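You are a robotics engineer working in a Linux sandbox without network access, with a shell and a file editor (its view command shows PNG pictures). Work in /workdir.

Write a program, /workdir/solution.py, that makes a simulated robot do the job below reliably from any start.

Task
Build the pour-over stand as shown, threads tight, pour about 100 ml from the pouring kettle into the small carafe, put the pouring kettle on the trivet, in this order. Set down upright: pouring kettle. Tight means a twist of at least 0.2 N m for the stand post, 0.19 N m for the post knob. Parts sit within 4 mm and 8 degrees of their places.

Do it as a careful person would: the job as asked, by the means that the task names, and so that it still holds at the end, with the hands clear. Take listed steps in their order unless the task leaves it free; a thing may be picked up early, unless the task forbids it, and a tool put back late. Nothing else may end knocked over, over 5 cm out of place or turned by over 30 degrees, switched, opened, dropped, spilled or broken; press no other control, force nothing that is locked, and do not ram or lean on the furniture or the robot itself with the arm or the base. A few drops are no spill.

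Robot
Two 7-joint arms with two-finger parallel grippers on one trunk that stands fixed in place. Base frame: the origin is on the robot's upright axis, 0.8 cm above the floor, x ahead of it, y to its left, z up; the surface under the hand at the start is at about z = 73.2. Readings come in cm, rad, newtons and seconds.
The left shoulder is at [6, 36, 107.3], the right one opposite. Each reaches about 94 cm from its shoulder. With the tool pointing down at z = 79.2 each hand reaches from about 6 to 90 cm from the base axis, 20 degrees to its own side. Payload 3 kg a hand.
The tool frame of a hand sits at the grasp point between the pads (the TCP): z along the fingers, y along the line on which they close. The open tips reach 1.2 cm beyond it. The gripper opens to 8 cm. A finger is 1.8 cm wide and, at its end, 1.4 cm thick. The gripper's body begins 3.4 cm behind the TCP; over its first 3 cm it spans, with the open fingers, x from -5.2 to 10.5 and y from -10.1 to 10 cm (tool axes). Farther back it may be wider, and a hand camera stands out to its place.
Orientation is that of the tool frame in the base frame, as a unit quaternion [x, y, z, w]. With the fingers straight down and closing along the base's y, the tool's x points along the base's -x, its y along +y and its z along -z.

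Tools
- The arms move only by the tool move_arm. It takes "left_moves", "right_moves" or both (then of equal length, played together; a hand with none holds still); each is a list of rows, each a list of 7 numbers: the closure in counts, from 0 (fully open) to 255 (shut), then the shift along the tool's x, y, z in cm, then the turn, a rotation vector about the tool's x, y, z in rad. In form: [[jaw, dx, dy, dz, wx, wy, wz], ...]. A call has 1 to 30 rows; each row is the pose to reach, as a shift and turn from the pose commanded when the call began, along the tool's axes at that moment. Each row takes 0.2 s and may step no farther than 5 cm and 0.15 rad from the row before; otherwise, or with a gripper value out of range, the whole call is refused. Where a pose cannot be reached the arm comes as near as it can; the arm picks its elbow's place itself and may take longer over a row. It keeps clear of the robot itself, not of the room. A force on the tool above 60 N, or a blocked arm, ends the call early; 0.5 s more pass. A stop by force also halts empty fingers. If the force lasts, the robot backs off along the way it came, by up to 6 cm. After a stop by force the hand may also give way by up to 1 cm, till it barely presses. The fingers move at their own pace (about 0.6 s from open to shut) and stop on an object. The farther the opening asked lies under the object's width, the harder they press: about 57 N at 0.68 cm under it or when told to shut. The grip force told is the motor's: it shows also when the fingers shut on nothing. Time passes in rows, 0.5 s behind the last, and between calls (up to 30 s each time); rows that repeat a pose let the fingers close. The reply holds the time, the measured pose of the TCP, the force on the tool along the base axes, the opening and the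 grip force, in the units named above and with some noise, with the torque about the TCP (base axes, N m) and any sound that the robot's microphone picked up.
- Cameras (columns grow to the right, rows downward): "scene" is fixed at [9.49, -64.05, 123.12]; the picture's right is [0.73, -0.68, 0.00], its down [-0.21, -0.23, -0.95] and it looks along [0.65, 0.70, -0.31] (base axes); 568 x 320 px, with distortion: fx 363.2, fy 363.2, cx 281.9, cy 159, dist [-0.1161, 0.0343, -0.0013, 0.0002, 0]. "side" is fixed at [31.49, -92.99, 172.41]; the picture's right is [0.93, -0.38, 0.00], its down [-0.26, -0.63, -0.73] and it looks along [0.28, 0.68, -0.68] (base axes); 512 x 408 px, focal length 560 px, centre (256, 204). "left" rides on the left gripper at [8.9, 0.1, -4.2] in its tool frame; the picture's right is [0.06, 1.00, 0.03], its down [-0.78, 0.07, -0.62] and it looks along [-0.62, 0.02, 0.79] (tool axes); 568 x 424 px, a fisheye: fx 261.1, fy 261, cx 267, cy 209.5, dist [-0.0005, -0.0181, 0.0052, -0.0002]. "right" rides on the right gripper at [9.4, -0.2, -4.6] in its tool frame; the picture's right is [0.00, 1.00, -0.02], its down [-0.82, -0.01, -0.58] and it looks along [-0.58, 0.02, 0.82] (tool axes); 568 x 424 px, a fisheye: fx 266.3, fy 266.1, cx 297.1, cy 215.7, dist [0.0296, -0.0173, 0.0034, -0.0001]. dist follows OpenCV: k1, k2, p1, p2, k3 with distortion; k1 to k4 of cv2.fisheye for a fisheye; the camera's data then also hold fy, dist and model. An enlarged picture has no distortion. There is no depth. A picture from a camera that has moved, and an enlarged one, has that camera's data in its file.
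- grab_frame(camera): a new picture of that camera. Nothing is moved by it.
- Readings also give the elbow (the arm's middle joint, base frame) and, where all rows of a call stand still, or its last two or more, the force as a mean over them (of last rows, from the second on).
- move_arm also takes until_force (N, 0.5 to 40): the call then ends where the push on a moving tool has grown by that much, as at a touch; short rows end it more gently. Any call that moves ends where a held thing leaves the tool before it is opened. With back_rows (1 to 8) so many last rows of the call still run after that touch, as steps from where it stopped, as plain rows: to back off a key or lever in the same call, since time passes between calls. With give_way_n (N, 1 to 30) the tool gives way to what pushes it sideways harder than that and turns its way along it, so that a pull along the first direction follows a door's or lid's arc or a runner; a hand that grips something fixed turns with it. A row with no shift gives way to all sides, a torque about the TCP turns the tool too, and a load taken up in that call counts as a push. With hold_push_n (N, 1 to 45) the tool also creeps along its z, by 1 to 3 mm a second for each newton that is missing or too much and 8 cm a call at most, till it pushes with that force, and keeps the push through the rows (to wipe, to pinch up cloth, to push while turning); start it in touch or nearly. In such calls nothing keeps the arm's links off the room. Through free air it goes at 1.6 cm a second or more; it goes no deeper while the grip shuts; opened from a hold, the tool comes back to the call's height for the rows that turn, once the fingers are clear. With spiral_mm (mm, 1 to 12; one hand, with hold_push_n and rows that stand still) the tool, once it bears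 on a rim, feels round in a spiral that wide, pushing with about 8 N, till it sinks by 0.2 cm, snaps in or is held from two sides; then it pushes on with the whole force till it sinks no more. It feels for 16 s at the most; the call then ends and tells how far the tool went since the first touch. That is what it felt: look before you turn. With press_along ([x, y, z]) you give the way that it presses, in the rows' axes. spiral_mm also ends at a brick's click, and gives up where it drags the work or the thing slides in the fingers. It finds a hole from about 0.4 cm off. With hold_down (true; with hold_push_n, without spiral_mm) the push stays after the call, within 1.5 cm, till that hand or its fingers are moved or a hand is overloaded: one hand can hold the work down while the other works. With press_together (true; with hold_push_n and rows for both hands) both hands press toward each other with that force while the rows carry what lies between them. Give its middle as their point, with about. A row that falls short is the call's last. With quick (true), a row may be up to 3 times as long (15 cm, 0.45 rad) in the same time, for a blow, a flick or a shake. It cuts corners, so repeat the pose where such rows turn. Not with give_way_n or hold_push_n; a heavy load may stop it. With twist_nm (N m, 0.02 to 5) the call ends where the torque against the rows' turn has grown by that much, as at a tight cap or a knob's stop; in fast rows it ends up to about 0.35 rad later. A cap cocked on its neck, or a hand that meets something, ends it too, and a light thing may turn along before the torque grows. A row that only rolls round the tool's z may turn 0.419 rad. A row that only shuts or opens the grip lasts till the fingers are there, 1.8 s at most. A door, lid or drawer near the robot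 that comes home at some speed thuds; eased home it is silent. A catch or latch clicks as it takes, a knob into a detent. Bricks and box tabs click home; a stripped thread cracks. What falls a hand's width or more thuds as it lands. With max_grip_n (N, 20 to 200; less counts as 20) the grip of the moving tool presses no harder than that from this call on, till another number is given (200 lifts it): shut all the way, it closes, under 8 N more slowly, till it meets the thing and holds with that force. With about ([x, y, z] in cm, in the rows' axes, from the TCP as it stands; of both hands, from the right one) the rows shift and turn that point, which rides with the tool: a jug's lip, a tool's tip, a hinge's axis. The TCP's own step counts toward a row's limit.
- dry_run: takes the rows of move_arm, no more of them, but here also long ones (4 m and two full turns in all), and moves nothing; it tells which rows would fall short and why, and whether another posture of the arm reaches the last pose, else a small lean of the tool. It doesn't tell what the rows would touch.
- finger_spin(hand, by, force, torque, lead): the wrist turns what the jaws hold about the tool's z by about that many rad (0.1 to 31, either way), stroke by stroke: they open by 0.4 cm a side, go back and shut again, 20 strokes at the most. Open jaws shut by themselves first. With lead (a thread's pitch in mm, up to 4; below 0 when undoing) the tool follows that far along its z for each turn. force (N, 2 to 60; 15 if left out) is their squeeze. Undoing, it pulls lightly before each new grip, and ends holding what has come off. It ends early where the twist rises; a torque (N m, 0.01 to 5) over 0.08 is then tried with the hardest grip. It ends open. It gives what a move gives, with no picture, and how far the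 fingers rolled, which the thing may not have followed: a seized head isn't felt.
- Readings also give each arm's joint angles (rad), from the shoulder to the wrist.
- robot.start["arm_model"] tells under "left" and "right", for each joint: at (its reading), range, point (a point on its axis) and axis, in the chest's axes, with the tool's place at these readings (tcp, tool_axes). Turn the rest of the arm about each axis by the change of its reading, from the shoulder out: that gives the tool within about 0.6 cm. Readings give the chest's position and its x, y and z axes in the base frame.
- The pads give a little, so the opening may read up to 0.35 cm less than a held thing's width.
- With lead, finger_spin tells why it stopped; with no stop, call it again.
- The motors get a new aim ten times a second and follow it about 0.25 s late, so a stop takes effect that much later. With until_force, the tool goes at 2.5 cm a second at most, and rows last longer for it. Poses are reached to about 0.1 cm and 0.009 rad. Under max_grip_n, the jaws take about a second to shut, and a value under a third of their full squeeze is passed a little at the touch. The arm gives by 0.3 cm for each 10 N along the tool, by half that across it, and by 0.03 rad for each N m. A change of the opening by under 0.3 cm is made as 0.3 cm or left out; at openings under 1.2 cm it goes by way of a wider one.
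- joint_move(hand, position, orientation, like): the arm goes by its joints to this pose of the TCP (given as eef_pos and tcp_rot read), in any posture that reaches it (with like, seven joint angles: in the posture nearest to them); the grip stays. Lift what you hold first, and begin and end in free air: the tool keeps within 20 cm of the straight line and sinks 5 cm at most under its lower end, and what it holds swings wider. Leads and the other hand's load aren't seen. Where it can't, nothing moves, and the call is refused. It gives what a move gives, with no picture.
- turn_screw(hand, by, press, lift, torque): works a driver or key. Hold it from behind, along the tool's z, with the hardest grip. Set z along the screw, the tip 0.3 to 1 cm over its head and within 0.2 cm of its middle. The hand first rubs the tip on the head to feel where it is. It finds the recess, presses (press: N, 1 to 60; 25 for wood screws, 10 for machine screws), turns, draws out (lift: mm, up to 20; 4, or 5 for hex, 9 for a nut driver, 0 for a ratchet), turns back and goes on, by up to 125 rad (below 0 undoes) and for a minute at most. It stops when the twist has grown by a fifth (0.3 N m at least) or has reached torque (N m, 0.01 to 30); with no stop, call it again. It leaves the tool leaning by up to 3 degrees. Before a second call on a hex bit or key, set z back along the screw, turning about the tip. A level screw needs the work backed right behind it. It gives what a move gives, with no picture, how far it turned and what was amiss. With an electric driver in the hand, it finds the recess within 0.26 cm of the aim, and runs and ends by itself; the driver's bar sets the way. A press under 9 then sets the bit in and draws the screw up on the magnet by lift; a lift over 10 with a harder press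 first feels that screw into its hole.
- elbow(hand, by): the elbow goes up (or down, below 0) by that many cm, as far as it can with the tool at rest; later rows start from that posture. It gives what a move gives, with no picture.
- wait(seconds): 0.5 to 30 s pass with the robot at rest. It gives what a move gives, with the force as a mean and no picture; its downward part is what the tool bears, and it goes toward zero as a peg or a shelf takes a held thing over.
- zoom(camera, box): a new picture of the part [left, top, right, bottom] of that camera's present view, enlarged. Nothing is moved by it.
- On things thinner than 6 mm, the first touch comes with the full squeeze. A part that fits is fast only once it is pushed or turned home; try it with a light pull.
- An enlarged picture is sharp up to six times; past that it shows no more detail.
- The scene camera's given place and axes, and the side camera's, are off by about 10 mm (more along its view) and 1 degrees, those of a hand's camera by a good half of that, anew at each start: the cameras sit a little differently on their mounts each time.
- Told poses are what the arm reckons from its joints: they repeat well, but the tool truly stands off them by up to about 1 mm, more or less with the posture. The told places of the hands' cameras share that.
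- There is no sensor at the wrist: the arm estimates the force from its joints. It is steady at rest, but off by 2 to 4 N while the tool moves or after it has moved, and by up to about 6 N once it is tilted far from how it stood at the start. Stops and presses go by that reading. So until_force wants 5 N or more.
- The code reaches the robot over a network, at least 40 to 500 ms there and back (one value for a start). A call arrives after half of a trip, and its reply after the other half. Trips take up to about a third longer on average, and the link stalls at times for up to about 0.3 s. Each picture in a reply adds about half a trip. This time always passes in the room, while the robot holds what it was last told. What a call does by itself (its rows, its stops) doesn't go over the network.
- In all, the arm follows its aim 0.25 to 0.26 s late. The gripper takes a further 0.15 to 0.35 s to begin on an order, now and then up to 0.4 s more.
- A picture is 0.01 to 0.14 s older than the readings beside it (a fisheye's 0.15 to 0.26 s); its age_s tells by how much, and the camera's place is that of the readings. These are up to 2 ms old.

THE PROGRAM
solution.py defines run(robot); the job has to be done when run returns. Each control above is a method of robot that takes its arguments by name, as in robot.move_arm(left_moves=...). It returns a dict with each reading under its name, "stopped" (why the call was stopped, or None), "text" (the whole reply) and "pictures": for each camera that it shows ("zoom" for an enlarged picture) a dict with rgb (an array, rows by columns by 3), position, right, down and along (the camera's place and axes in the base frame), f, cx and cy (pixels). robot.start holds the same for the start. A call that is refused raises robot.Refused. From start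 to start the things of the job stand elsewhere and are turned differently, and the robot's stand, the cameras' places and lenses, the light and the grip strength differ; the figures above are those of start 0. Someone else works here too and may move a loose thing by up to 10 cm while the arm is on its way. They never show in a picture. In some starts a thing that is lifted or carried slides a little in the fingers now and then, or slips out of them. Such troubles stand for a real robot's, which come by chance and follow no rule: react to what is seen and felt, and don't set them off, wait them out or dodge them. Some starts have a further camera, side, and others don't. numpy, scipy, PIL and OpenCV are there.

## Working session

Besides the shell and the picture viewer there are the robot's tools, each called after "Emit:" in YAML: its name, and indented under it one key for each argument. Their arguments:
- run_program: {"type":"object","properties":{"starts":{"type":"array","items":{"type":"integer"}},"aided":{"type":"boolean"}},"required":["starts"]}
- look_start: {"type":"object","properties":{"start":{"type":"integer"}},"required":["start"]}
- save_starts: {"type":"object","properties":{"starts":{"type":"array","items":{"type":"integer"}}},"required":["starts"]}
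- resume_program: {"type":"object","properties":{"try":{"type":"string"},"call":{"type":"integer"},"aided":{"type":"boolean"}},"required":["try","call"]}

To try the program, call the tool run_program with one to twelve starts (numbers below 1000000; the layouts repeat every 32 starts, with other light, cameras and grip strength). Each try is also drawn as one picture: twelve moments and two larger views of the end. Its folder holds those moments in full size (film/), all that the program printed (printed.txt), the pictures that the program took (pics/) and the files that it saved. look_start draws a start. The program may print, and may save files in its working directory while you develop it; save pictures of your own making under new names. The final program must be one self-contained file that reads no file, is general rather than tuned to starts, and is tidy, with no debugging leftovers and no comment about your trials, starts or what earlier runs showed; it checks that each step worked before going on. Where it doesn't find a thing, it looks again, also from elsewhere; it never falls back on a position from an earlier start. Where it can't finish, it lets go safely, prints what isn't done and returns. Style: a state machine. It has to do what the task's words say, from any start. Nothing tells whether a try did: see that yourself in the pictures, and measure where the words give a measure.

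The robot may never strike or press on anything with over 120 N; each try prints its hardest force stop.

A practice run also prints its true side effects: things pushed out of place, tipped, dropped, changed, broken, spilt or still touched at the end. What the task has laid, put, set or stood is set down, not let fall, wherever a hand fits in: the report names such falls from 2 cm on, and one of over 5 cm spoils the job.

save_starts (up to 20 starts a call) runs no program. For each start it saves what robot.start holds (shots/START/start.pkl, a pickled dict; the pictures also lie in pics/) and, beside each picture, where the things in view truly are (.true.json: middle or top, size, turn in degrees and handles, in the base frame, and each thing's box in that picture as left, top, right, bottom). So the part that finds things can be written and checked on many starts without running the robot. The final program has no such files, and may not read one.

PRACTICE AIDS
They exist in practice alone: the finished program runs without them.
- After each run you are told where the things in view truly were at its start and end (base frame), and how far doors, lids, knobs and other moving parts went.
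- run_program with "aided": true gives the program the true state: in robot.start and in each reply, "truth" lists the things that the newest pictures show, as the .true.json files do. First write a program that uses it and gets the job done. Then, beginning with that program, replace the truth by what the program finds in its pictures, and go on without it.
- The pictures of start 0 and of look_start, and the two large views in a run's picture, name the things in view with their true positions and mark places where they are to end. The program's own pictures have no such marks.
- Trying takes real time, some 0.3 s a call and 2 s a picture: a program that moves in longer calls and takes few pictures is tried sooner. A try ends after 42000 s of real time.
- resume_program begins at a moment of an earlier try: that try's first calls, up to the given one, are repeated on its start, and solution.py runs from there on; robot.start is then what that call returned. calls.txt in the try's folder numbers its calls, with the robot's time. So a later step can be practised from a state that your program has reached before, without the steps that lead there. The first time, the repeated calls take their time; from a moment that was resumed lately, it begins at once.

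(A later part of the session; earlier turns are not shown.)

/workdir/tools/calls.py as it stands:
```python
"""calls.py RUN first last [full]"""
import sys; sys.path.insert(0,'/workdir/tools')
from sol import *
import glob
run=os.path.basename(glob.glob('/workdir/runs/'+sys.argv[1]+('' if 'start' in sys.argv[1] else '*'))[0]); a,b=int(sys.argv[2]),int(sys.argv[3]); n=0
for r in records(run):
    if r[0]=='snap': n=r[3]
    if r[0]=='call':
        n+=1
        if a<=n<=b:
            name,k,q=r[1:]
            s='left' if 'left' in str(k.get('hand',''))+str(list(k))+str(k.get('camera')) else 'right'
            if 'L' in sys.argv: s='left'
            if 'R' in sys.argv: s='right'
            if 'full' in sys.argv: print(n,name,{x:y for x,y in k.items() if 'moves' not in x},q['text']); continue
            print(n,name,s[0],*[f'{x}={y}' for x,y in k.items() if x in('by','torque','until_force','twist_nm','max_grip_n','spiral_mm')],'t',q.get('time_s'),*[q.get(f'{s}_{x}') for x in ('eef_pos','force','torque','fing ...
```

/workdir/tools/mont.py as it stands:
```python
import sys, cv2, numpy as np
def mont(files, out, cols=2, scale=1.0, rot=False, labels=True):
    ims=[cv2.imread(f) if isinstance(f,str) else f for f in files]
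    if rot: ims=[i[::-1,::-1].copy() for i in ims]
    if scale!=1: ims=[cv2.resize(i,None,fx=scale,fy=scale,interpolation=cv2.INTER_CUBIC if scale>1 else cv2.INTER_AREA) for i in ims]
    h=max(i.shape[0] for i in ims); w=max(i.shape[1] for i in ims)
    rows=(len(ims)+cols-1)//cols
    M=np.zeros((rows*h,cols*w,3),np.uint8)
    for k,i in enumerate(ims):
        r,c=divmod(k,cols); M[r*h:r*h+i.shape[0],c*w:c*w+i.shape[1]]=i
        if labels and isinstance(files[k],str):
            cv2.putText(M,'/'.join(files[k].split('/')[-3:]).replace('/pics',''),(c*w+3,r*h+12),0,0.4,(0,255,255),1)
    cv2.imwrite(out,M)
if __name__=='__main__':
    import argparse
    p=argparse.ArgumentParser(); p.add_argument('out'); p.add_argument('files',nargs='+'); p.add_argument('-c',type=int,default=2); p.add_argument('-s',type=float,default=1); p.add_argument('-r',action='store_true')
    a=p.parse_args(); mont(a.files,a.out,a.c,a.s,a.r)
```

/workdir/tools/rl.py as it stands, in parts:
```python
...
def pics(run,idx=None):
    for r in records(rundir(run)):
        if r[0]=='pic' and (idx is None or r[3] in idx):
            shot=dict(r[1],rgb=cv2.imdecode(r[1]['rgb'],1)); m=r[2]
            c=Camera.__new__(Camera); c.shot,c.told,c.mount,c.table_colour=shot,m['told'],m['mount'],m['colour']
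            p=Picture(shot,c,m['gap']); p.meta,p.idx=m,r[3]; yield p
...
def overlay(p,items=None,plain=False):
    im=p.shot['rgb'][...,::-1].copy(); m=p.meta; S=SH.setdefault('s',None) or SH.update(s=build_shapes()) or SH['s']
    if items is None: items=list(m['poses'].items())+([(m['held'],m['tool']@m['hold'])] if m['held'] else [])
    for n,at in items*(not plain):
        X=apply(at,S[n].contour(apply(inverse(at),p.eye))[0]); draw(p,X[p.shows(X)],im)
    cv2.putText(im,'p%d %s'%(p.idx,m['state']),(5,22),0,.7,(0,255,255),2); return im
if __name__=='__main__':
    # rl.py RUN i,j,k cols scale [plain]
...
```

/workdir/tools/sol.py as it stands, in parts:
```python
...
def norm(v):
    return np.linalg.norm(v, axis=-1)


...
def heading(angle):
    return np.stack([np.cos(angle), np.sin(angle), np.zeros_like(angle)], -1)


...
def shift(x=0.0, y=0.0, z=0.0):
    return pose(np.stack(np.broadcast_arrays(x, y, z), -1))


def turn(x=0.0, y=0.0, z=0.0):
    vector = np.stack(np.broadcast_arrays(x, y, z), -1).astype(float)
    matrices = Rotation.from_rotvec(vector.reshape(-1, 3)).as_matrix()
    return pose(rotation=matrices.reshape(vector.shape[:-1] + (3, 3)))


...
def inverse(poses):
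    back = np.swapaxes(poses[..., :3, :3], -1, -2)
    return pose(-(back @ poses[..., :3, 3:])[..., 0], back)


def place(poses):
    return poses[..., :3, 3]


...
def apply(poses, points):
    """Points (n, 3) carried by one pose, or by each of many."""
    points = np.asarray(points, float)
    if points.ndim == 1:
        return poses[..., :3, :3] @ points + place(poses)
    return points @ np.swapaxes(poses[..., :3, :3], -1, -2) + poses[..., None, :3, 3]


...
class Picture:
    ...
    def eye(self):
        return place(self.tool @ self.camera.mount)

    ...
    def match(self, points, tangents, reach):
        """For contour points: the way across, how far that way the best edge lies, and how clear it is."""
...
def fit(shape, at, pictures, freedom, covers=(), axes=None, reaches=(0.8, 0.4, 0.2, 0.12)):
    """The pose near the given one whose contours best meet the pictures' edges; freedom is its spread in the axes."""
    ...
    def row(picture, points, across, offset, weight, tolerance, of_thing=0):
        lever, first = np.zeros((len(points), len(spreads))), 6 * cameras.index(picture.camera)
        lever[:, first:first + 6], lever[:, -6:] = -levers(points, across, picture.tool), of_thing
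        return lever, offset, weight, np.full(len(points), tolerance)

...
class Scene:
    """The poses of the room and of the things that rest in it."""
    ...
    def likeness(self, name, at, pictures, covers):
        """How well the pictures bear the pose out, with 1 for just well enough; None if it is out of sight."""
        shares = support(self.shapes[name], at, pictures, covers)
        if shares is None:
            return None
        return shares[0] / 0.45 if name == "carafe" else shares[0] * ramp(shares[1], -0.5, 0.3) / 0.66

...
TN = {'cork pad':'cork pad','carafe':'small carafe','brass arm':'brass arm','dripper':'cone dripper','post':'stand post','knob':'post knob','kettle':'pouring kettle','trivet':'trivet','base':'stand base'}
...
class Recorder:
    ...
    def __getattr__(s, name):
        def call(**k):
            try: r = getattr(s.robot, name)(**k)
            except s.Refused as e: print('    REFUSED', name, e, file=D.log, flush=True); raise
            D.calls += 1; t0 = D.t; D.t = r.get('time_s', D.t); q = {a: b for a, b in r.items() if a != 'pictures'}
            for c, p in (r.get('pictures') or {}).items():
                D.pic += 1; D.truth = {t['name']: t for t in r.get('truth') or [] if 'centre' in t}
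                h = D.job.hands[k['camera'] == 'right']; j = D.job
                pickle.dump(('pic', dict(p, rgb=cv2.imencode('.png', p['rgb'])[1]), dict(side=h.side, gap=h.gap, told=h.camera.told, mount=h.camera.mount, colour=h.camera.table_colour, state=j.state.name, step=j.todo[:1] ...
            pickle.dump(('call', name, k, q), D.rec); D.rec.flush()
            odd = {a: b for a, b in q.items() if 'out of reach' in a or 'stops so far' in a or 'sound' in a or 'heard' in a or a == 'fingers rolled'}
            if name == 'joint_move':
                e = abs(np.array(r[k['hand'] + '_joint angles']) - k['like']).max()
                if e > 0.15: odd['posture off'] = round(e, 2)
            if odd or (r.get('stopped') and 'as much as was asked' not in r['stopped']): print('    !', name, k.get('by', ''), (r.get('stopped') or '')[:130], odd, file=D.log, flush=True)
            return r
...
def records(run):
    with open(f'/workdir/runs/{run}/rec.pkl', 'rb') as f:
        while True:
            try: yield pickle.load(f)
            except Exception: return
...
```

```bash
cd /workdir && python tools/brief.py 037
```

```text
0 PARK post left via call 431 t 1023.5 poured 0 cpu 93
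   SEAT cork pad right  call 50 t 68.9: hold p21 cork pad by=[-0.26  0.    0.36] rot=[-0.    2.52  0.01] like=1.13 k=5 err=[ 0.31  0.2  -0.47]
   CARRY carafe right  call 71 t 100.7: hold p27 carafe by=[-0.08  0.    0.35] rot=[ 0.04 -0.   -0.13] like=2.06 k=5 err=[ 0.09  0.12 -0.33]
   SEAT carafe right  call 75 t 104.4: hold p30 carafe by=[ 0.1  -0.   -0.39] rot=[ 0.13 -0.56 -0.18] like=1.97 k=3 err=[ 0.26  0.16 -0.02]
   SEAT carafe right  call 75 t 104.4: Trouble in SEAT: the carafe did not come to rest in its place
   CARRY carafe right  call 81 t 113.6: hold p31 carafe by=[0.04 0.   0.11] rot=[-0.22  4.22  0.36] like=1.92 k=8 err=[ 0.03  0.04 -0.15]
   SEAT carafe right  call 84 t 115.7: Trouble in SEAT: the carafe did not come to rest in its place
   SEAT carafe right  call 100 t 132.0: Trouble in SEAT: the carafe did not come to rest in its place
   CARRY carafe right  call 130 t 176.7: hold p50 carafe by=[-0.09 -0.    0.35] rot=[ 0.12 -0.02 -0.02] like=1.9 k=4 err=[ 0.11  0.03 -0.36]
2 CHECK carafe right  call 112 t 174.0
   CARRY carafe right  call 94 t 151.0: hold p33 carafe by=[-0.11 -0.    0.68] rot=[ 0.12  0.31 -0.01] like=1.89 k=5 err=[-0.14  0.08 -0.45]
   SEAT carafe right  call 98 t 155.1: hold p36 carafe by=[ 0.06 -0.   -0.18] rot=[ 0.15 -3.54  0.07] like=1.95 k=7 err=[-0.28  0.3  -0.22]
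   SEAT carafe right  call 98 t 155.1: hold p38 carafe by=[0.04 0.   0.17] rot=[-0.13  3.03 -0.08] like=1.9 k=4 err=[-0.06  0.07 -0.43]
   CHECK carafe right  call 112 t 174.0: File "solution.py", line 1892, in run
   CHECK carafe right  call 112 t 174.0: File "solution.py", line 1427, in run
   CHECK carafe right  call 112 t 174.0: File "solution.py", line 1884, in traced
   CHECK carafe right  call 112 t 174.0: File "solution.py", line 1433, in advance
   CHECK carafe right  call 112 t 174.0: File "solution.py", line 1659, in check
4 PARK post left  call 1430 t 3745.4 poured 0 cpu 74
   SURVEY cork pad left  call 16 t 13.8: ! joint_move   {'posture off': np.float64(0.16)}
   CARRY cork pad right  call 44 t 70.5: hold p18 cork pad by=[-0.31 -0.    0.1 ] rot=[ 0.1  -0.2   0.02] like=0.87 k=1 err=[ 0.08  0.03 -0.25]
   SEAT carafe left  call 76 t 132.0: hold p29 carafe by=[-0.45  0.    0.13] rot=[ 0.03  0.12 -0.03] like=1.97 k=1 err=[ 0.53 -0.44 -0.44]
   SCREW post left  call 155 t 289.6: ! move_arm  stopped in row 6 (left hand): the torque grew by the amount asked; the commanded pose is now the measured one {}
   SCREW post left  call 155 t 289.6: ! move_arm  stopped in row 5 (left hand): the torque grew by the amount asked; the commanded pose is now the measured one {}
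   SCREW post left  call 155 t 289.6: ! move_arm  stopped in row 4 (left hand): the torque grew by the amount asked; the commanded pose is now the measured one {}
   SCREW post left  call 155 t 289.6: ! move_arm  stopped in row 5 (left hand): the torque grew by the amount asked; the commanded pose is now the measured one {}
   SCREW post left  call 155 t 289.6: ! move_arm  stopped in row 5 (left hand): the torque grew by the amount asked; the commanded pose is now the measured one {}
7 PARK post left  call 1622 t 3811.9 poured 0 cpu 106
   SEARCH cork pad left  call 36 t 39.2: Trouble in SEARCH: not found: post
   SEAT carafe left  call 114 t 201.3: hold p36 carafe by=[ 0.05 -0.    0.32] rot=[ 0.09 -0.37 -0.03] like=1.9 k=4 err=[ 0.07  0.08 -0.2 ]
   SEAT post left  call 208 t 370.5: hold p66 post by=[-0.01  0.    0.39] rot=[-0.23 -0.04 -0.01] like=1.44 k=4 err=[-0.03  0.11 -0.23]
   SCREW post left  call 218 t 389.4: ! move_arm  stopped in row 7 (left hand): the torque grew by the amount asked; the commanded pose is now the measured one {}
   SCREW post left  call 218 t 389.4: ! move_arm  stopped in row 5 (left hand): the torque grew by the amount asked; the commanded pose is now the measured one {}
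   SCREW post left  call 218 t 389.4: ! move_arm  stopped in row 5 (left hand): the torque grew by the amount asked; the commanded pose is now the measured one {}
   SCREW post left  call 218 t 389.4: ! move_arm  stopped in row 5 (left hand): the torque grew by the amount asked; the commanded pose is now the measured one {}
   SCREW post left  call 218 t 389.4: ! move_arm  stopped in row 5 (left hand): the torque grew by the amount asked; the commanded pose is now the measured one {}
9 PARK knob right  call 1629 t 3918.3 sank=-0.01 poured 0 cpu 98
   SEAT carafe right  call 70 t 120.0: Trouble in SEAT: the carafe did not come to rest in its place
   SEAT carafe right  call 83 t 134.9: Trouble in SEAT: the carafe did not come to rest in its place
   SEAT carafe right  call 94 t 148.3: Trouble in SEAT: the carafe did not come to rest in its place
   SEAT carafe right  call 137 t 205.8: Trouble in SEAT: the carafe did not come to rest in its place
   SEAT carafe right  call 152 t 222.2: Trouble in SEAT: the carafe did not come to rest in its place
   SEAT carafe right  call 163 t 235.6: Trouble in SEAT: the carafe did not come to rest in its place
   SEAT carafe right  call 192 t 281.6: hold p76 carafe by=[-0.04 -0.    0.31] rot=[ 0.05 -0.49  0.02] like=1.91 k=4 err=[-0.08  0.04 -0.44]
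   SCREW post right  call 254 t 385.6: ! move_arm  stopped in row 9 (right hand): the torque grew by the amount asked; the commanded pose is now the measured one {}
13 CHECK dripper left  call 558 t 1273.0 sank=-0.02 sank=0.75 yaw1.7
   SURVEY cork pad left  call 16 t 11.8: ! joint_move   {'posture off': np.float64(0.15)}
   SEAT carafe left  call 73 t 115.7: hold p27 carafe by=[ 0.07 -0.    0.76] rot=[ 0.14  0.55 -0.22] like=1.63 k=5 err=[0.17 0.03 0.06]
   SEAT carafe left  call 73 t 115.7: hold p28 carafe by=[-0.09 -0.    0.45] rot=[ 0.12 -0.13 -0.19] like=1.95 k=5 err=[ 0.36  0.03 -0.33]
   SCREW post left  call 124 t 201.2: ! move_arm  stopped in row 7 (left hand): the torque grew by the amount asked; the commanded pose is now the measured one {}
   SCREW post left  call 124 t 201.2: ! move_arm  stopped in row 8 (left hand): the torque grew by the amount asked; the commanded pose is now the measured one {}
   SCREW post left  call 124 t 201.2: ! move_arm  stopped in row 4 (left hand): the torque grew by the amount asked; the commanded pose is now the measured one {}
   SCREW post left  call 124 t 201.2: ! move_arm  stopped in row 5 (left hand): the torque grew by the amount asked; the commanded pose is now the measured one {}
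   SCREW post left  call 124 t 201.2: ! move_arm  stopped in row 5 (left hand): the torque grew by the amount asked; the commanded pose is now the measured one {}
```

```bash
cd /workdir
for s in 4 7 9 13 0; do echo "== $s"; grep -E "twist p|finger_spin" runs/037_start$s/log.txt | head -12 | sed -E 's/the twist at the wrist rose to the torque asked for/TW/; s/twists=//; s/ +/ /g; s/fingers rolled//; s/! finger_spin 25/S/; s/twist p[0-9]+//' | tr '\n' ' '; echo; done; python tools/calls.py 037_start4 156 178 L
```

```text
== 4
 S {'': 17.104}  S TW {'': 8.116}   [0.08 0.07 0.07 0.06 0.08 0.07]  S TW {'': 0.035}   [-0.08 -0.07 -0.1 -0.1 -0.1 -0.1 ]  S TW {'': 0.017}   [0.11 0.12 0.13 0.12 0.12 0.13]  S TW {'': 0.297}   [0.06 0.06 0.05 0.07 0.08 0.07]  S TW {'': 0.384}   [ 0.01 -0.03 -0.06 -0.04 -0.07 -0.09]  S TW {'': 0.017} 
== 7
 S {'': 20.071}  S TW {'': 5.114}   [-0.05 0.03 0.05 0.05 0.04 0.04]  S TW {'': 0.035}   [0.05 0.05 0.05 0.06 0.06 0.06]  S TW {'': 0.035}   [0.19 0.19 0.19 0.19 0.2 0.18]  S TW {'': 0.017}   [0.25 0.42 0.46 0.65]   [0.06 0.06 0.08 0.07 0.09 0.08]   [0.1 0.1 0.11 0.11 0.11 0.11]   [0.11 0.1 0.11 0.11 0.11 0.11] 
== 9
 S {'': 16.755}  S TW {'': 8.133}   [0.21 0.23 0.25 0.23 0.26 0.3 ]   [0.13 0.1 0.09 0.13 0.13 0.14]  S TW {'': 0.611}   [0. 0.04 0. 0. 0.05 0.04]  S TW {'': 2.758}   [0.35 0.47 0.34 0.32 0.26 0.35]   [ 0.03 -0.02 -0.01 -0.03 -0.04 -0.02]  S TW {'': 6.318}   [0.02 0. 0. 0.02 0.02 0.02]  S TW {'': 0.367} 
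== 13
 S {'': 20.769}  S TW {'': 4.084}   [0.16 0.35 0.51 0.26 0.22 0.19]   [0.17 0.19 0.13 0.16 0.16 0.12]   [0.12 0.08 0.12 0.12 0.1 0.1 ]  S TW {'': 0.017}   [ 0.11 0.03 -0.01 0.11 0.11 0.13]  S TW {'': 0.14}   [0.08 0.08 0.1 0.11 0.1 0.08]  S TW {'': 0.017}   [-0. 0.08 0.01 -0.05 0.01 0.04]  S TW {'': 0.14} 
== 0
 S {'': 20.246}  S TW {'': 4.817}   [ 0. -0.01 -0.03 0. -0.02 -0.07]  S TW {'': 0.035}   [-0.18 -0.17 -0.23 -0.15 -0.11 -0.18]  S TW {'': 0.035}   [-0.06 -0.14 -0.11 -0.13 -0.19 -0.17]  S TW {'': 0.035}   [-0.1 -0.14 -0.08 -0.15 -0.09 -0.21]  S TW {'': 0.384}   [-0.16 -0.08 -0.13 -0.19 -0.16 -0.16]  S TW {'': 13.561} 
156 finger_spin l by=25 torque=0.3 t 354.1 [77.12, 3.95, 91.53] [-1.3, 0.5, 0.1] [-0.02, -0.16, 0.08] 3.42 
157 finger_spin l by=25 torque=0.3 t 402.4 [77.11, 3.99, 91.43] [0.2, -0.9, 0.9] [0.0, 0.06, 0.0] 3.42 the twist at the wrist rose to the torqu
158 move_arm l t 405.0 [77.12, 4.03, 91.39] [0.3, -0.3, 0.0] [0.04, 0.07, 0.03] 3.42 
159 move_arm l max_grip_n=200 t 406.4 [77.11, 4.03, 91.38] [0.0, -0.3, 0.0] [0.03, 0.05, 0.04] 2.1 
160 move_arm l twist_nm=0.3 t 409.1 [77.11, 4.03, 91.38] [0.1, -0.7, -0.1] [-0.02, -0.03, 0.08] 2.1 stopped in row 6 (left hand): the torque
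161 move_arm l twist_nm=0.3 t 411.3 [77.11, 4.02, 91.38] [0.4, -0.3, -0.3] [-0.04, -0.03, 0.07] 2.1 stopped in row 5 (left hand): the torque
162 move_arm l twist_nm=0.3 t 413.1 [77.11, 4.02, 91.38] [0.9, 0.0, -0.5] [-0.06, 0.04, 0.07] 2.1 stopped in row 4 (left hand): the torque
163 move_arm l twist_nm=0.3 t 414.8 [77.11, 4.02, 91.38] [1.3, -0.1, -0.1] [-0.06, 0.06, 0.06] 2.1 stopped in row 5 (left hand): the torque
164 move_arm l twist_nm=0.3 t 416.5 [77.11, 4.02, 91.38] [0.8, 0.2, 0.3] [-0.06, 0.01, 0.08] 2.1 stopped in row 5 (left hand): the torque
165 move_arm l twist_nm=0.3 t 418.2 [77.11, 4.02, 91.38] [0.6, 0.5, 0.2] [-0.13, -0.02, 0.07] 2.1 stopped in row 5 (left hand): the torque
166 move_arm l max_grip_n=200 t 419.6 [77.11, 4.02, 91.38] [0.6, 0.3, 0.3] [-0.12, -0.01, 0.1] 3.4 
167 zoom l t None None None None None 
168 finger_spin l by=25 torque=0.3 t 432.8 [77.11, 4.03, 91.4] [0.0, -1.4, 0.5] [0.11, -0.03, 0.09] 3.33 the twist at the wrist rose to the torqu
169 move_arm l t 435.4 [77.08, 3.97, 91.38] [-0.2, 1.1, 0.2] [-0.08, -0.04, -0.09] 3.33 
170 move_arm l max_grip_n=200 t 436.8 [77.11, 4.0, 91.38] [-0.4, 1.1, -0.3] [-0.08, -0.07, -0.07] 2.1 
171 move_arm l twist_nm=0.3 t 438.6 [77.11, 4.0, 91.38] [0.0, 1.0, -0.3] [-0.05, 0.03, -0.08] 2.1 stopped in row 4 (left hand): the torque
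172 move_arm l twist_nm=0.3 t 440.4 [77.11, 3.99, 91.38] [-0.5, 1.2, -0.1] [-0.06, -0.03, -0.07] 2.1 stopped in row 4 (left hand): the torque
173 move_arm l twist_nm=0.3 t 442.0 [77.11, 3.99, 91.38] [0.0, 1.4, -0.1] [-0.06, -0.01, -0.1] 2.1 stopped in row 5 (left hand): the torque
174 move_arm l twist_nm=0.3 t 443.8 [77.11, 3.99, 91.38] [0.4, 1.2, 0.4] [-0.07, 0.03, -0.1] 2.1 stopped in row 5 (left hand): the torque
175 move_arm l twist_nm=0.3 t 445.5 [77.12, 3.99, 91.38] [0.2, 0.6, 0.3] [-0.02, -0.02, -0.1] 2.1 stopped in row 5 (left hand): the torque
176 move_arm l twist_nm=0.3 t 447.2 [77.12, 3.99, 91.38] [0.2, 0.9, 0.8] [-0.08, -0.02, -0.1] 2.1 stopped in row 5 (left hand): the torque
177 move_arm l max_grip_n=200 t 448.4 [77.11, 3.98, 91.38] [0.2, 0.7, 0.8] [-0.08, -0.02, -0.08] 3.3 
178 zoom l t None None None None None 
```

```bash
cd /workdir
grep -vE "torque grew|twist p|  hold p|  aim p" runs/037_start0/log.txt | sed -n '/^SCREW/,$p' | cut -c1-170 | head -48
```

```text
SCREW ['post'] right  call 186 t 267.4 cpu 39 cost 0.8
    ! finger_spin 25  {'fingers rolled': 20.246}
    ! finger_spin 25 the twist at the wrist rose to the torque asked for {'fingers rolled': 4.817}
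    measure p68 base by=[-0.62 -0.16  0.  ] like=0.99 err=[0.08 0.07 0.02]
Trouble in SCREW: the base is not where it was
RECOVER ['post'] right  call 198 t 394.9 cpu 39 cost 0.8
SEARCH ['post'] right  call 203 t 420.2 cpu 39 cost 0.8
    search p70 base merit=[1.39 1.09 0.64]
PLAN ['post'] right  call 211 t 432.6 cpu 41 cost 0.9
PICK ['post'] right  call 211 t 432.6 cpu 43 cost 1.6
    measure p72 post by=[-0.03  0.18 -0.  ] like=1.14 err=[-0.04 -0.06  0.67]
SCREW ['post'] right  call 217 t 446.6 cpu 43 cost 1.6
    ! finger_spin 25 the twist at the wrist rose to the torque asked for {'fingers rolled': 0.035}
    measure p73 base by=[-0.07 -0.14  0.  ] like=1.28 err=[ 0.05 -0.04  0.02]
    ! finger_spin 25 the twist at the wrist rose to the torque asked for {'fingers rolled': 0.035}
    measure p74 base by=[-0.13 -0.04  0.  ] like=1.31 err=[0.02 0.01 0.02]
    ! finger_spin 25 the twist at the wrist rose to the torque asked for {'fingers rolled': 0.035}
    measure p75 base by=[-0.13 -0.1   0.  ] like=1.23 err=[-0.    0.01  0.02]
    ! finger_spin 25 the twist at the wrist rose to the torque asked for {'fingers rolled': 0.384}
    measure p76 base by=[-0.03 -0.01  0.  ] like=1.29 err=[0.07 0.01 0.02]
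    ! finger_spin 25 the twist at the wrist rose to the torque asked for {'fingers rolled': 13.561}
    measure p77 base by=[-0.31 -0.21  0.  ] like=1.26 err=[ 0.06 -0.11  0.02]
    ! finger_spin 25  {'fingers rolled': 7.487}
    ! finger_spin 25 the grip shut on nothing {'fingers rolled': 6.632}
Trouble in SCREW: screwing failed: the grip shut on nothing
RECOVER ['post'] right  call 274 t 746.5 cpu 44 cost 1.6
SEARCH ['post'] right  call 279 t 770.8 cpu 44 cost 1.6
PLAN ['post'] right  call 279 t 770.8 cpu 44 cost 1.6
PICK ['post'] right  call 279 t 770.8 cpu 46 cost 1.6
    around p78 post like=0.55
Trouble in PICK: the post has been moved
RECOVER ['post'] right  call 283 t 776.5 cpu 46 cost 1.6
SEARCH ['post'] right  call 284 t 777.6 cpu 46 cost 1.6
    search p80 post merit=[1.39 1.19 0.6 ]
PLAN ['post'] right  call 295 t 794.0 cpu 48 cost 0.9
PICK ['post'] left  call 295 t 794.0 cpu 50 cost 1.6
    measure p82 post by=[ 0.07 -0.02 -0.  ] like=1.39 err=[ 0.01  0.   -0.06]
CARRY ['post'] left  call 303 t 810.8 cpu 50 cost 1.6
SEAT ['post'] left  call 306 t 815.3 cpu 52 cost 0.8
    measure p85 base by=[ 0.27 -0.16 -0.  ] like=0.33 err=[ 1.43 -4.57 -3.48]
Trouble in SEAT: the base is not where it was
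RECOVER ['post'] left  call 308 t 815.3 cpu 52 cost 0.8
SEARCH ['post'] left  call 309 t 817.9 cpu 52 cost 0.8
    search p87 base merit=[0.62 0.51 0.51]
    search p88 base merit=[0.55 0.52 0.52]
    search p89 base merit=[0.55 0.53 0.53]
    search p90 base merit=[0.53 0.51 0.5 ]
    search p91 base merit=[0.56 0.55 0.52]
```

```bash
cd /workdir && cat > tools/stats.py <<'E'
"""stats.py RUN.. : likeness and error statistics per tag and thing"""
import sys,glob,re,collections,numpy as np
np.set_printoptions(suppress=True,precision=2,linewidth=200)
S=collections.defaultdict(list)
for d in [d for a in sys.argv[1:] for d in glob.glob(f'/workdir/runs/{a}_*')]:
    for l in open(d+'/log.txt'):
        if m:=re.match(r'([A-Z_]+) \[',l): st=m.group(1)
        if (m:=re.match(r' +(measure|hold|check) p\d+ ([a-z ]+?) (by|off)=.*like=([\d.]+)(.*err=\[(.*)\])?',l)):
            e=[float(v) for v in m.group(6).split()] if m.group(6) else [np.nan]*3
            S[m.group(1),st if m.group(1)=='measure' else '',m.group(2)].append([float(m.group(4)),np.hypot(*e[:2]),e[2]])
for k in sorted(S):
    v=np.array(S[k]); print(*k,len(v),'like',np.percentile(v[:,0],[0,10,50]),'xy',np.nanpercentile(v[:,1],[50,100]),'z',np.nanpercentile(v[:,2],[0,100]))
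E
python tools/stats.py 037 2>/dev/null
```

```text
check  brass arm 2 like [1.28 1.29 1.32] xy [0.16 0.25] z [0.13 0.26]
check  carafe 6 like [1.47 1.52 1.75] xy [0.11 0.57] z [-0.41 -0.09]
check  cork pad 6 like [1.13 1.19 1.28] xy [0.09 0.23] z [-0.18 -0.08]
check  dripper 1 like [1.34 1.34 1.34] xy [0.19 0.19] z [-0.1 -0.1]
check  knob 1 like [1.39 1.39 1.39] xy [0.15 0.15] z [0.02 0.02]
check  post 2 like [1.46 1.46 1.47] xy [0.13 0.13] z [-0.21 -0.08]
hold  brass arm 10 like [1.37 1.41 1.46] xy [0.1  0.17] z [-0.09  0.01]
hold  carafe 91 like [1.63 1.82 1.95] xy [0.16 0.76] z [-0.49  0.06]
hold  cork pad 22 like [0.83 0.87 1.12] xy [0.08 0.59] z [-0.48 -0.03]
hold  dripper 10 like [1.29 1.34 1.4 ] xy [0.15 0.19] z [-0.25 -0.03]
hold  knob 12 like [1.35 1.37 1.45] xy [0.12 0.19] z [-0.21  0.23]
hold  post 43 like [0.53 1.21 1.49] xy [0.11 2.68] z [-0.79  0.13]
measure CHECK base 18 like [1.09 1.25 1.39] xy [0.1 0.2] z [-0.16  0.02]
measure PICK brass arm 2 like [1.39 1.39 1.4 ] xy [0.1  0.13] z [-0.16 -0.13]
measure PICK carafe 10 like [1.53 1.61 1.68] xy [0.07 0.12] z [-0.26  0.01]
measure PICK cork pad 6 like [1.07 1.1  1.23] xy [0.1  0.22] z [-0.16  0.02]
measure PICK dripper 3 like [1.05 1.1  1.31] xy [0.1  0.15] z [-0.25 -0.12]
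measure PICK knob 10 like [0.81 1.29 1.42] xy [0.07 0.68] z [-0.27  0.69]
measure PICK post 29 like [0.87 1.12 1.38] xy [0.08 0.24] z [-0.35  0.67]
measure SCREW base 386 like [0.55 1.16 1.32] xy [0.15 0.62] z [-0.16  0.02]
measure SEAT base 32 like [0.33 1.24 1.44] xy [0.09 4.79] z [-3.48  0.02]
measure SEAT brass arm 3 like [1.06 1.08 1.16] xy [0.13 0.16] z [-0.03  0.27]
measure SEAT cork pad 15 like [0.97 1.08 1.37] xy [0.16 0.24] z [-0.18 -0.08]
measure SEAT post 2 like [1.26 1.28 1.38] xy [0.1  0.11] z [-0.21 -0.08]
```

```bash
cd /workdir/tools; cat > slides.py <<'E'
"""slides.py RUN: true changes of the held thing in the tool's frame, and true moves of resting things"""
from rl import *
for d in sorted(glob.glob(f'/workdir/runs/{sys.argv[1]}_*'),key=lambda d:int(d.split('start')[1])):
    last=None; rest={}; out=[]
    for r in records(os.path.basename(d)):
        if r[0]!='pic': continue
        m=r[2]; T=m['truth']
        if m['held'] and TN[m['held']] in T:
            c=apply(inverse(m['tool']),np.array(T[TN[m['held']]]['centre']))
            if last and last[0]==m['held'] and norm(c-last[1])>.22: out.append(f"p{r[3]} {m['state']} slide {m['held']} {c-last[1]} (up={m['tool'][2,:3].round(1)})")
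            last=m['held'],c; rest.pop(TN[m['held']],None)
        elif not m['held']: last=None
        for n,t in T.items():
            if n!=TN.get(m['held']):
                c=np.array(t['centre'])
                if n in rest and norm(c-rest[n])>1.0: out.append(f"p{r[3]} {m['state']} {m['step']} moved {n} {c-rest[n]}")
                rest[n]=c
    if out: print(d.split('start')[1],*out[:8],sep='\n  ')
E
python slides.py 037; python - <<'E'
from rl import *
for r in records('037_start0'):
    if r[0]=='pic' and 66<=r[3]<=80 and 'stand base' in r[2]['truth']: t=r[2]['truth']; print(r[3],t['stand base']['centre'],[v for k,v in t['stand base'].items() if 'turn' in k or 'yaw' in k],t['stand post']['centre'],[v for k,v in t['stand post'].items() if 'turn' in k or 'yaw' in k],place(r[2]['tool']))
E
grep -hE "^SEAT|seat p" ../runs/037_start{0,9}/log.txt | sed -E "s/SEAT \['([a-z ]+)'\] \w+ (via)?.*/\n\1 \2/; s/ +seat p[0-9]+ high=/ /" | tr -d '\n' ; grep -h "check p" ../runs/037_start{2,13}/log.txt | grep -E "carafe|dripper"
```

```text
0
  p68 SCREW ['post'] moved cork pad [-1.1 -0.7  0. ]
  p68 SCREW ['post'] moved small carafe [-1.  -0.7  0. ]
  p78 PICK ['post'] moved cork pad [-2.2 -1.   0. ]
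  p78 PICK ['post'] moved small carafe [-2.2 -1.   0. ]
  p78 PICK ['post'] moved stand base [-1.3 -0.7  0. ]
  p83 CARRY ['post'] moved cork pad [-2.5  3.   1.9]
  p83 CARRY ['post'] moved small carafe [-1.5  1.5  1.7]
  p83 CARRY ['post'] moved stand base [-2.2  3.   2.7]
7
  p35 SEAT slide carafe [-0.06 -0.    0.35] (up=[ 0.  0. -1.])
  p51 SEAT slide post [-0.04  0.11  0.26] (up=[-0.1  0.  -1. ])
  p66 SEAT slide post [-0.03 -0.03  0.4 ] (up=[ 0. -0. -1.])
13
  p26 SEAT slide carafe [ 0.13 -0.14  0.89] (up=[-0.3  0.  -1. ])
66 [74.6, -2.6, 74.7] [-42.0] [69.6, 1.6, 89.0] [-27.0] [69.32  1.68 94.95]
67 [74.6, -2.6, 74.7] [-42.0] [69.9, 1.7, 86.3] [-28.0] [69.59  1.76 92.3 ]
68 [73.9, -2.8, 74.7] [-51.0] [70.0, 1.9, 83.9] [-37.0] [69.99  1.8  89.95]
70 [73.9, -2.8, 74.7] [-51.0] [70.0, 1.9, 83.9] [-37.0] [ 57.75  -8.77 102.51]
71 [73.9, -2.8, 74.7] [-51.0] [70.0, 1.9, 83.9] [-37.0] [69.98  1.64 97.53]
72 [73.9, -2.8, 74.7] [-51.0] [70.0, 1.9, 83.9] [-37.0] [69.98  1.64 97.53]
73 [73.7, -2.9, 74.7] [-53.0] [70.1, 1.9, 83.9] [-39.0] [70.    1.88 90.56]
74 [73.6, -3.0, 74.7] [-55.0] [70.1, 2.0, 83.9] [-41.0] [70.06  1.96 90.61]
75 [73.5, -3.1, 74.7] [-57.0] [70.2, 2.0, 83.9] [-43.0] [70.15  2.   90.68]
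76 [73.4, -3.1, 74.7] [-59.0] [70.3, 2.1, 83.9] [-45.0] [70.2   2.03 90.72]
77 [73.1, -3.2, 74.7] [-65.0] [70.6, 2.2, 83.9] [-51.0] [70.52  2.2  90.71]
78 [71.8, -3.9, 74.7] [-81.0] [70.9, 2.0, 83.9] [-67.0] [69.96  1.85 97.54]
80 [71.8, -3.9, 74.7] [-81.0] [70.9, 2.0, 83.9] [-67.0] [ 38.8  -56.11 137.91]
cork pad  -0.09carafe  0.65carafe  0.37carafe  0.42carafe via -0.06carafe  0.15post via -0.16post  -0.1post cork pad  0.41carafe  0.44carafe  0.33carafe  0.33carafe via 0.19carafe  0.36carafe  0.37carafe  0.36carafe via 0.22carafe  0.04post via 0.08post  0.04brass arm  0.01knob  0.04    check p40 carafe off=[ 0.23 -0.27  0.01] rot=[ 0.81 -0.66 -0.  ] like=1.56 err=[-0.08  0.15 -0.28]
    check p31 carafe off=[-0.01 -0.1  -0.  ] rot=[-0.18  0.12 -0.  ] like=1.86 err=[ 0.08  0.06 -0.24]
    check p108 dripper off=[ 0.25 -0.38  0.02] rot=[ 0.97 -2.24  0.  ] like=1.34 err=[ 0.18 -0.07 -0.1 ]
```

```bash
cd /workdir
cd tools; cat > holds.py <<'E'
"""offline test of in-hand estimates on recorded pictures"""
from rl import *
import collections
def old(sc,name,p,hold):
    slides = [np.eye(4), *shift(x=[-0.5, 0.5]), *shift(z=[-0.4, 0.4, 0.8]), *turn(y=[-0.25, -0.1, 0.1, 0.25])]
    poses = [fit(sc.shapes[name], p.tool @ s @ hold, [p], (0.3, 0.03, 0.3, 0.02, 0.1, 0.05), (), p.tool,(0.6, 0.3, 0.15, 0.08)) for s in slides]
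    merit = [sc.likeness(name, at, [p], ()) or 0 for at in poses]; merit[0]+=.04
    return inverse(p.tool)@poses[np.argmax(merit)]
def none(sc,name,p,hold): return hold
def mk(free,reaches,margin):
    def f(sc,name,p,hold):
        at=p.tool@hold
        starts=[at,*(shift(z=[-.35,-.7,-1.1,.4])@at),*(p.tool@turn(y=[-0.25, -0.1, 0.1, 0.25])@hold),*(p.tool@shift(x=[-.5,.5])@hold)]
        poses = [fit(sc.shapes[name], s, [p], free, (), p.tool,reaches) for s in starts]
        merit = np.array([sc.likeness(name, a, [p], ()) or 0 for a in poses])*(1-margin*np.array([0,1,1,1,2,3,3,3,3,3,3]))
        return inverse(p.tool)@poses[np.argmax(merit)]
    return f
V=dict(none=none,a=mk((.1,.03,.2,.01,.03,.03),(.3,.15,.08),.03),b=mk((.04,.02,.1,.005,.015,.02),(.25,.12,.08),.03),c=mk((.3,.03,.3,.02,.1,.05),(.2,.12,.08),.03))
def one(d):
    sc=Scene(); out=collections.defaultdict(list); H=None
    idx={r[3] for r in records(os.path.basename(d)) if r[0]=='dev' and r[1]=='hold'}; last=None
    for p in pics(os.path.basename(d).replace('_start',':')):
        m=p.meta; name=m['held']
        if not name: H=None
        if p.idx not in idx or TN[name] not in m['truth'] or (d.endswith('037_start0') and p.idx>80): continue
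        if H is None: H={k:m['hold'] for k in V}
        t=m['truth'][TN[name]]; yaw=np.radians([v for k,v in t.items() if 'turn' in k or 'yaw' in k][0])
        for k,f in V.items():
            H[k]=f(sc,name,p,H[k]); e=apply(p.tool@H[k],sc.shapes[name].middle)-t['centre']+heading(yaw)*.1*(name in('carafe','dripper'))
            out[name,k].append([norm(e[:2]),e[2],np.degrees(np.arccos(min(1,(p.tool@H[k])[2,2])))*(name!='post')])
    return out
if __name__=='__main__':
    from multiprocessing import Pool
    with Pool(2) as P: R=P.map(one,[d for a in sys.argv[1:] for d in glob.glob(f'/workdir/runs/{a}_*')])
    for k in sorted({k for r in R for k in r}):
        v=np.array(sum((r.get(k,[]) for r in R),[])); print(*k,len(v),'xy',np.percentile(v[:,0],[50,90,100]),'z',np.percentile(v[:,1],[0,50,100]),'tilt',np.percentile(v[:,2],[50,100]).round(1))
E
time python holds.py 037; python - <<'E'
from rl import *
mont([overlay(p) for r,i in (('037:0',[20,21,27,30]),('037:9',[20,21,28,29])) for p in pics(r,i)],'/workdir/tmp/a.png',4,.65)
E
```

```text
brass arm a 10 xy [0.1  0.16 0.16] z [-0.1  -0.04  0.01] tilt [0.3 1. ]
brass arm b 10 xy [0.11 0.16 0.17] z [-0.13 -0.05  0.02] tilt [0.3 0.8]
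brass arm c 10 xy [0.1  0.15 0.17] z [-0.09 -0.04  0.01] tilt [0.3 1.1]
brass arm none 10 xy [0.14 0.19 0.19] z [-0.23 -0.09 -0.03] tilt [0.6 0.9]
carafe a 91 xy [0.15 0.22 0.27] z [-0.49 -0.12 -0.01] tilt [0.6 4.2]
carafe b 91 xy [0.14 0.2  0.22] z [-0.48 -0.27  0.08] tilt [0.9 4.1]
carafe c 91 xy [0.15 0.23 0.3 ] z [-0.49 -0.3  -0.02] tilt [0.9 5. ]
carafe none 91 xy [0.16 0.2  0.25] z [-0.32 -0.22  0.81] tilt [0.7 4.8]
cork pad a 22 xy [0.06 0.17 0.23] z [-0.28 -0.1  -0.02] tilt [0.3 2.4]
cork pad b 22 xy [0.05 0.2  0.25] z [-0.27 -0.1   0.04] tilt [0.3 2.5]
cork pad c 22 xy [0.07 0.13 0.14] z [-0.28 -0.12 -0.03] tilt [0.4 2.7]
cork pad none 22 xy [0.06 0.21 0.25] z [-0.27 -0.08  0.12] tilt [0.3 2.7]
dripper a 10 xy [0.19 0.22 0.24] z [-0.25 -0.15 -0.03] tilt [0.2 0.4]
dripper b 10 xy [0.21 0.23 0.24] z [-0.25 -0.15 -0.04] tilt [0.2 0.3]
dripper c 10 xy [0.2  0.22 0.23] z [-0.25 -0.15 -0.03] tilt [0.2 0.4]
dripper none 10 xy [0.28 0.29 0.3 ] z [-0.32 -0.24 -0.14] tilt [0.4 0.7]
knob a 12 xy [0.08 0.11 0.15] z [-0.17 -0.1  -0.01] tilt [0.3 0.9]
knob b 12 xy [0.08 0.11 0.16] z [-0.23 -0.12 -0.01] tilt [0.4 5.6]
knob c 12 xy [0.12 0.17 0.19] z [-0.21 -0.11  0.02] tilt [0.4 0.7]
knob none 12 xy [0.08 0.13 0.19] z [-0.28 -0.15 -0.01] tilt [0.3 1.1]
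post a 40 xy [0.11 0.2  0.28] z [-0.29 -0.18 -0.  ] tilt [0. 0.]
post b 40 xy [0.11 0.17 0.38] z [-0.31 -0.13  0.12] tilt [0. 0.]
post c 40 xy [0.11 0.21 0.28] z [-0.3  -0.19 -0.05] tilt [0. 0.]
post none 40 xy [0.12 0.32 0.42] z [-0.31 -0.1   0.24] tilt [0. 0.]
real	0m53.593s
user	1m33.456s
sys	0m0.534s
```

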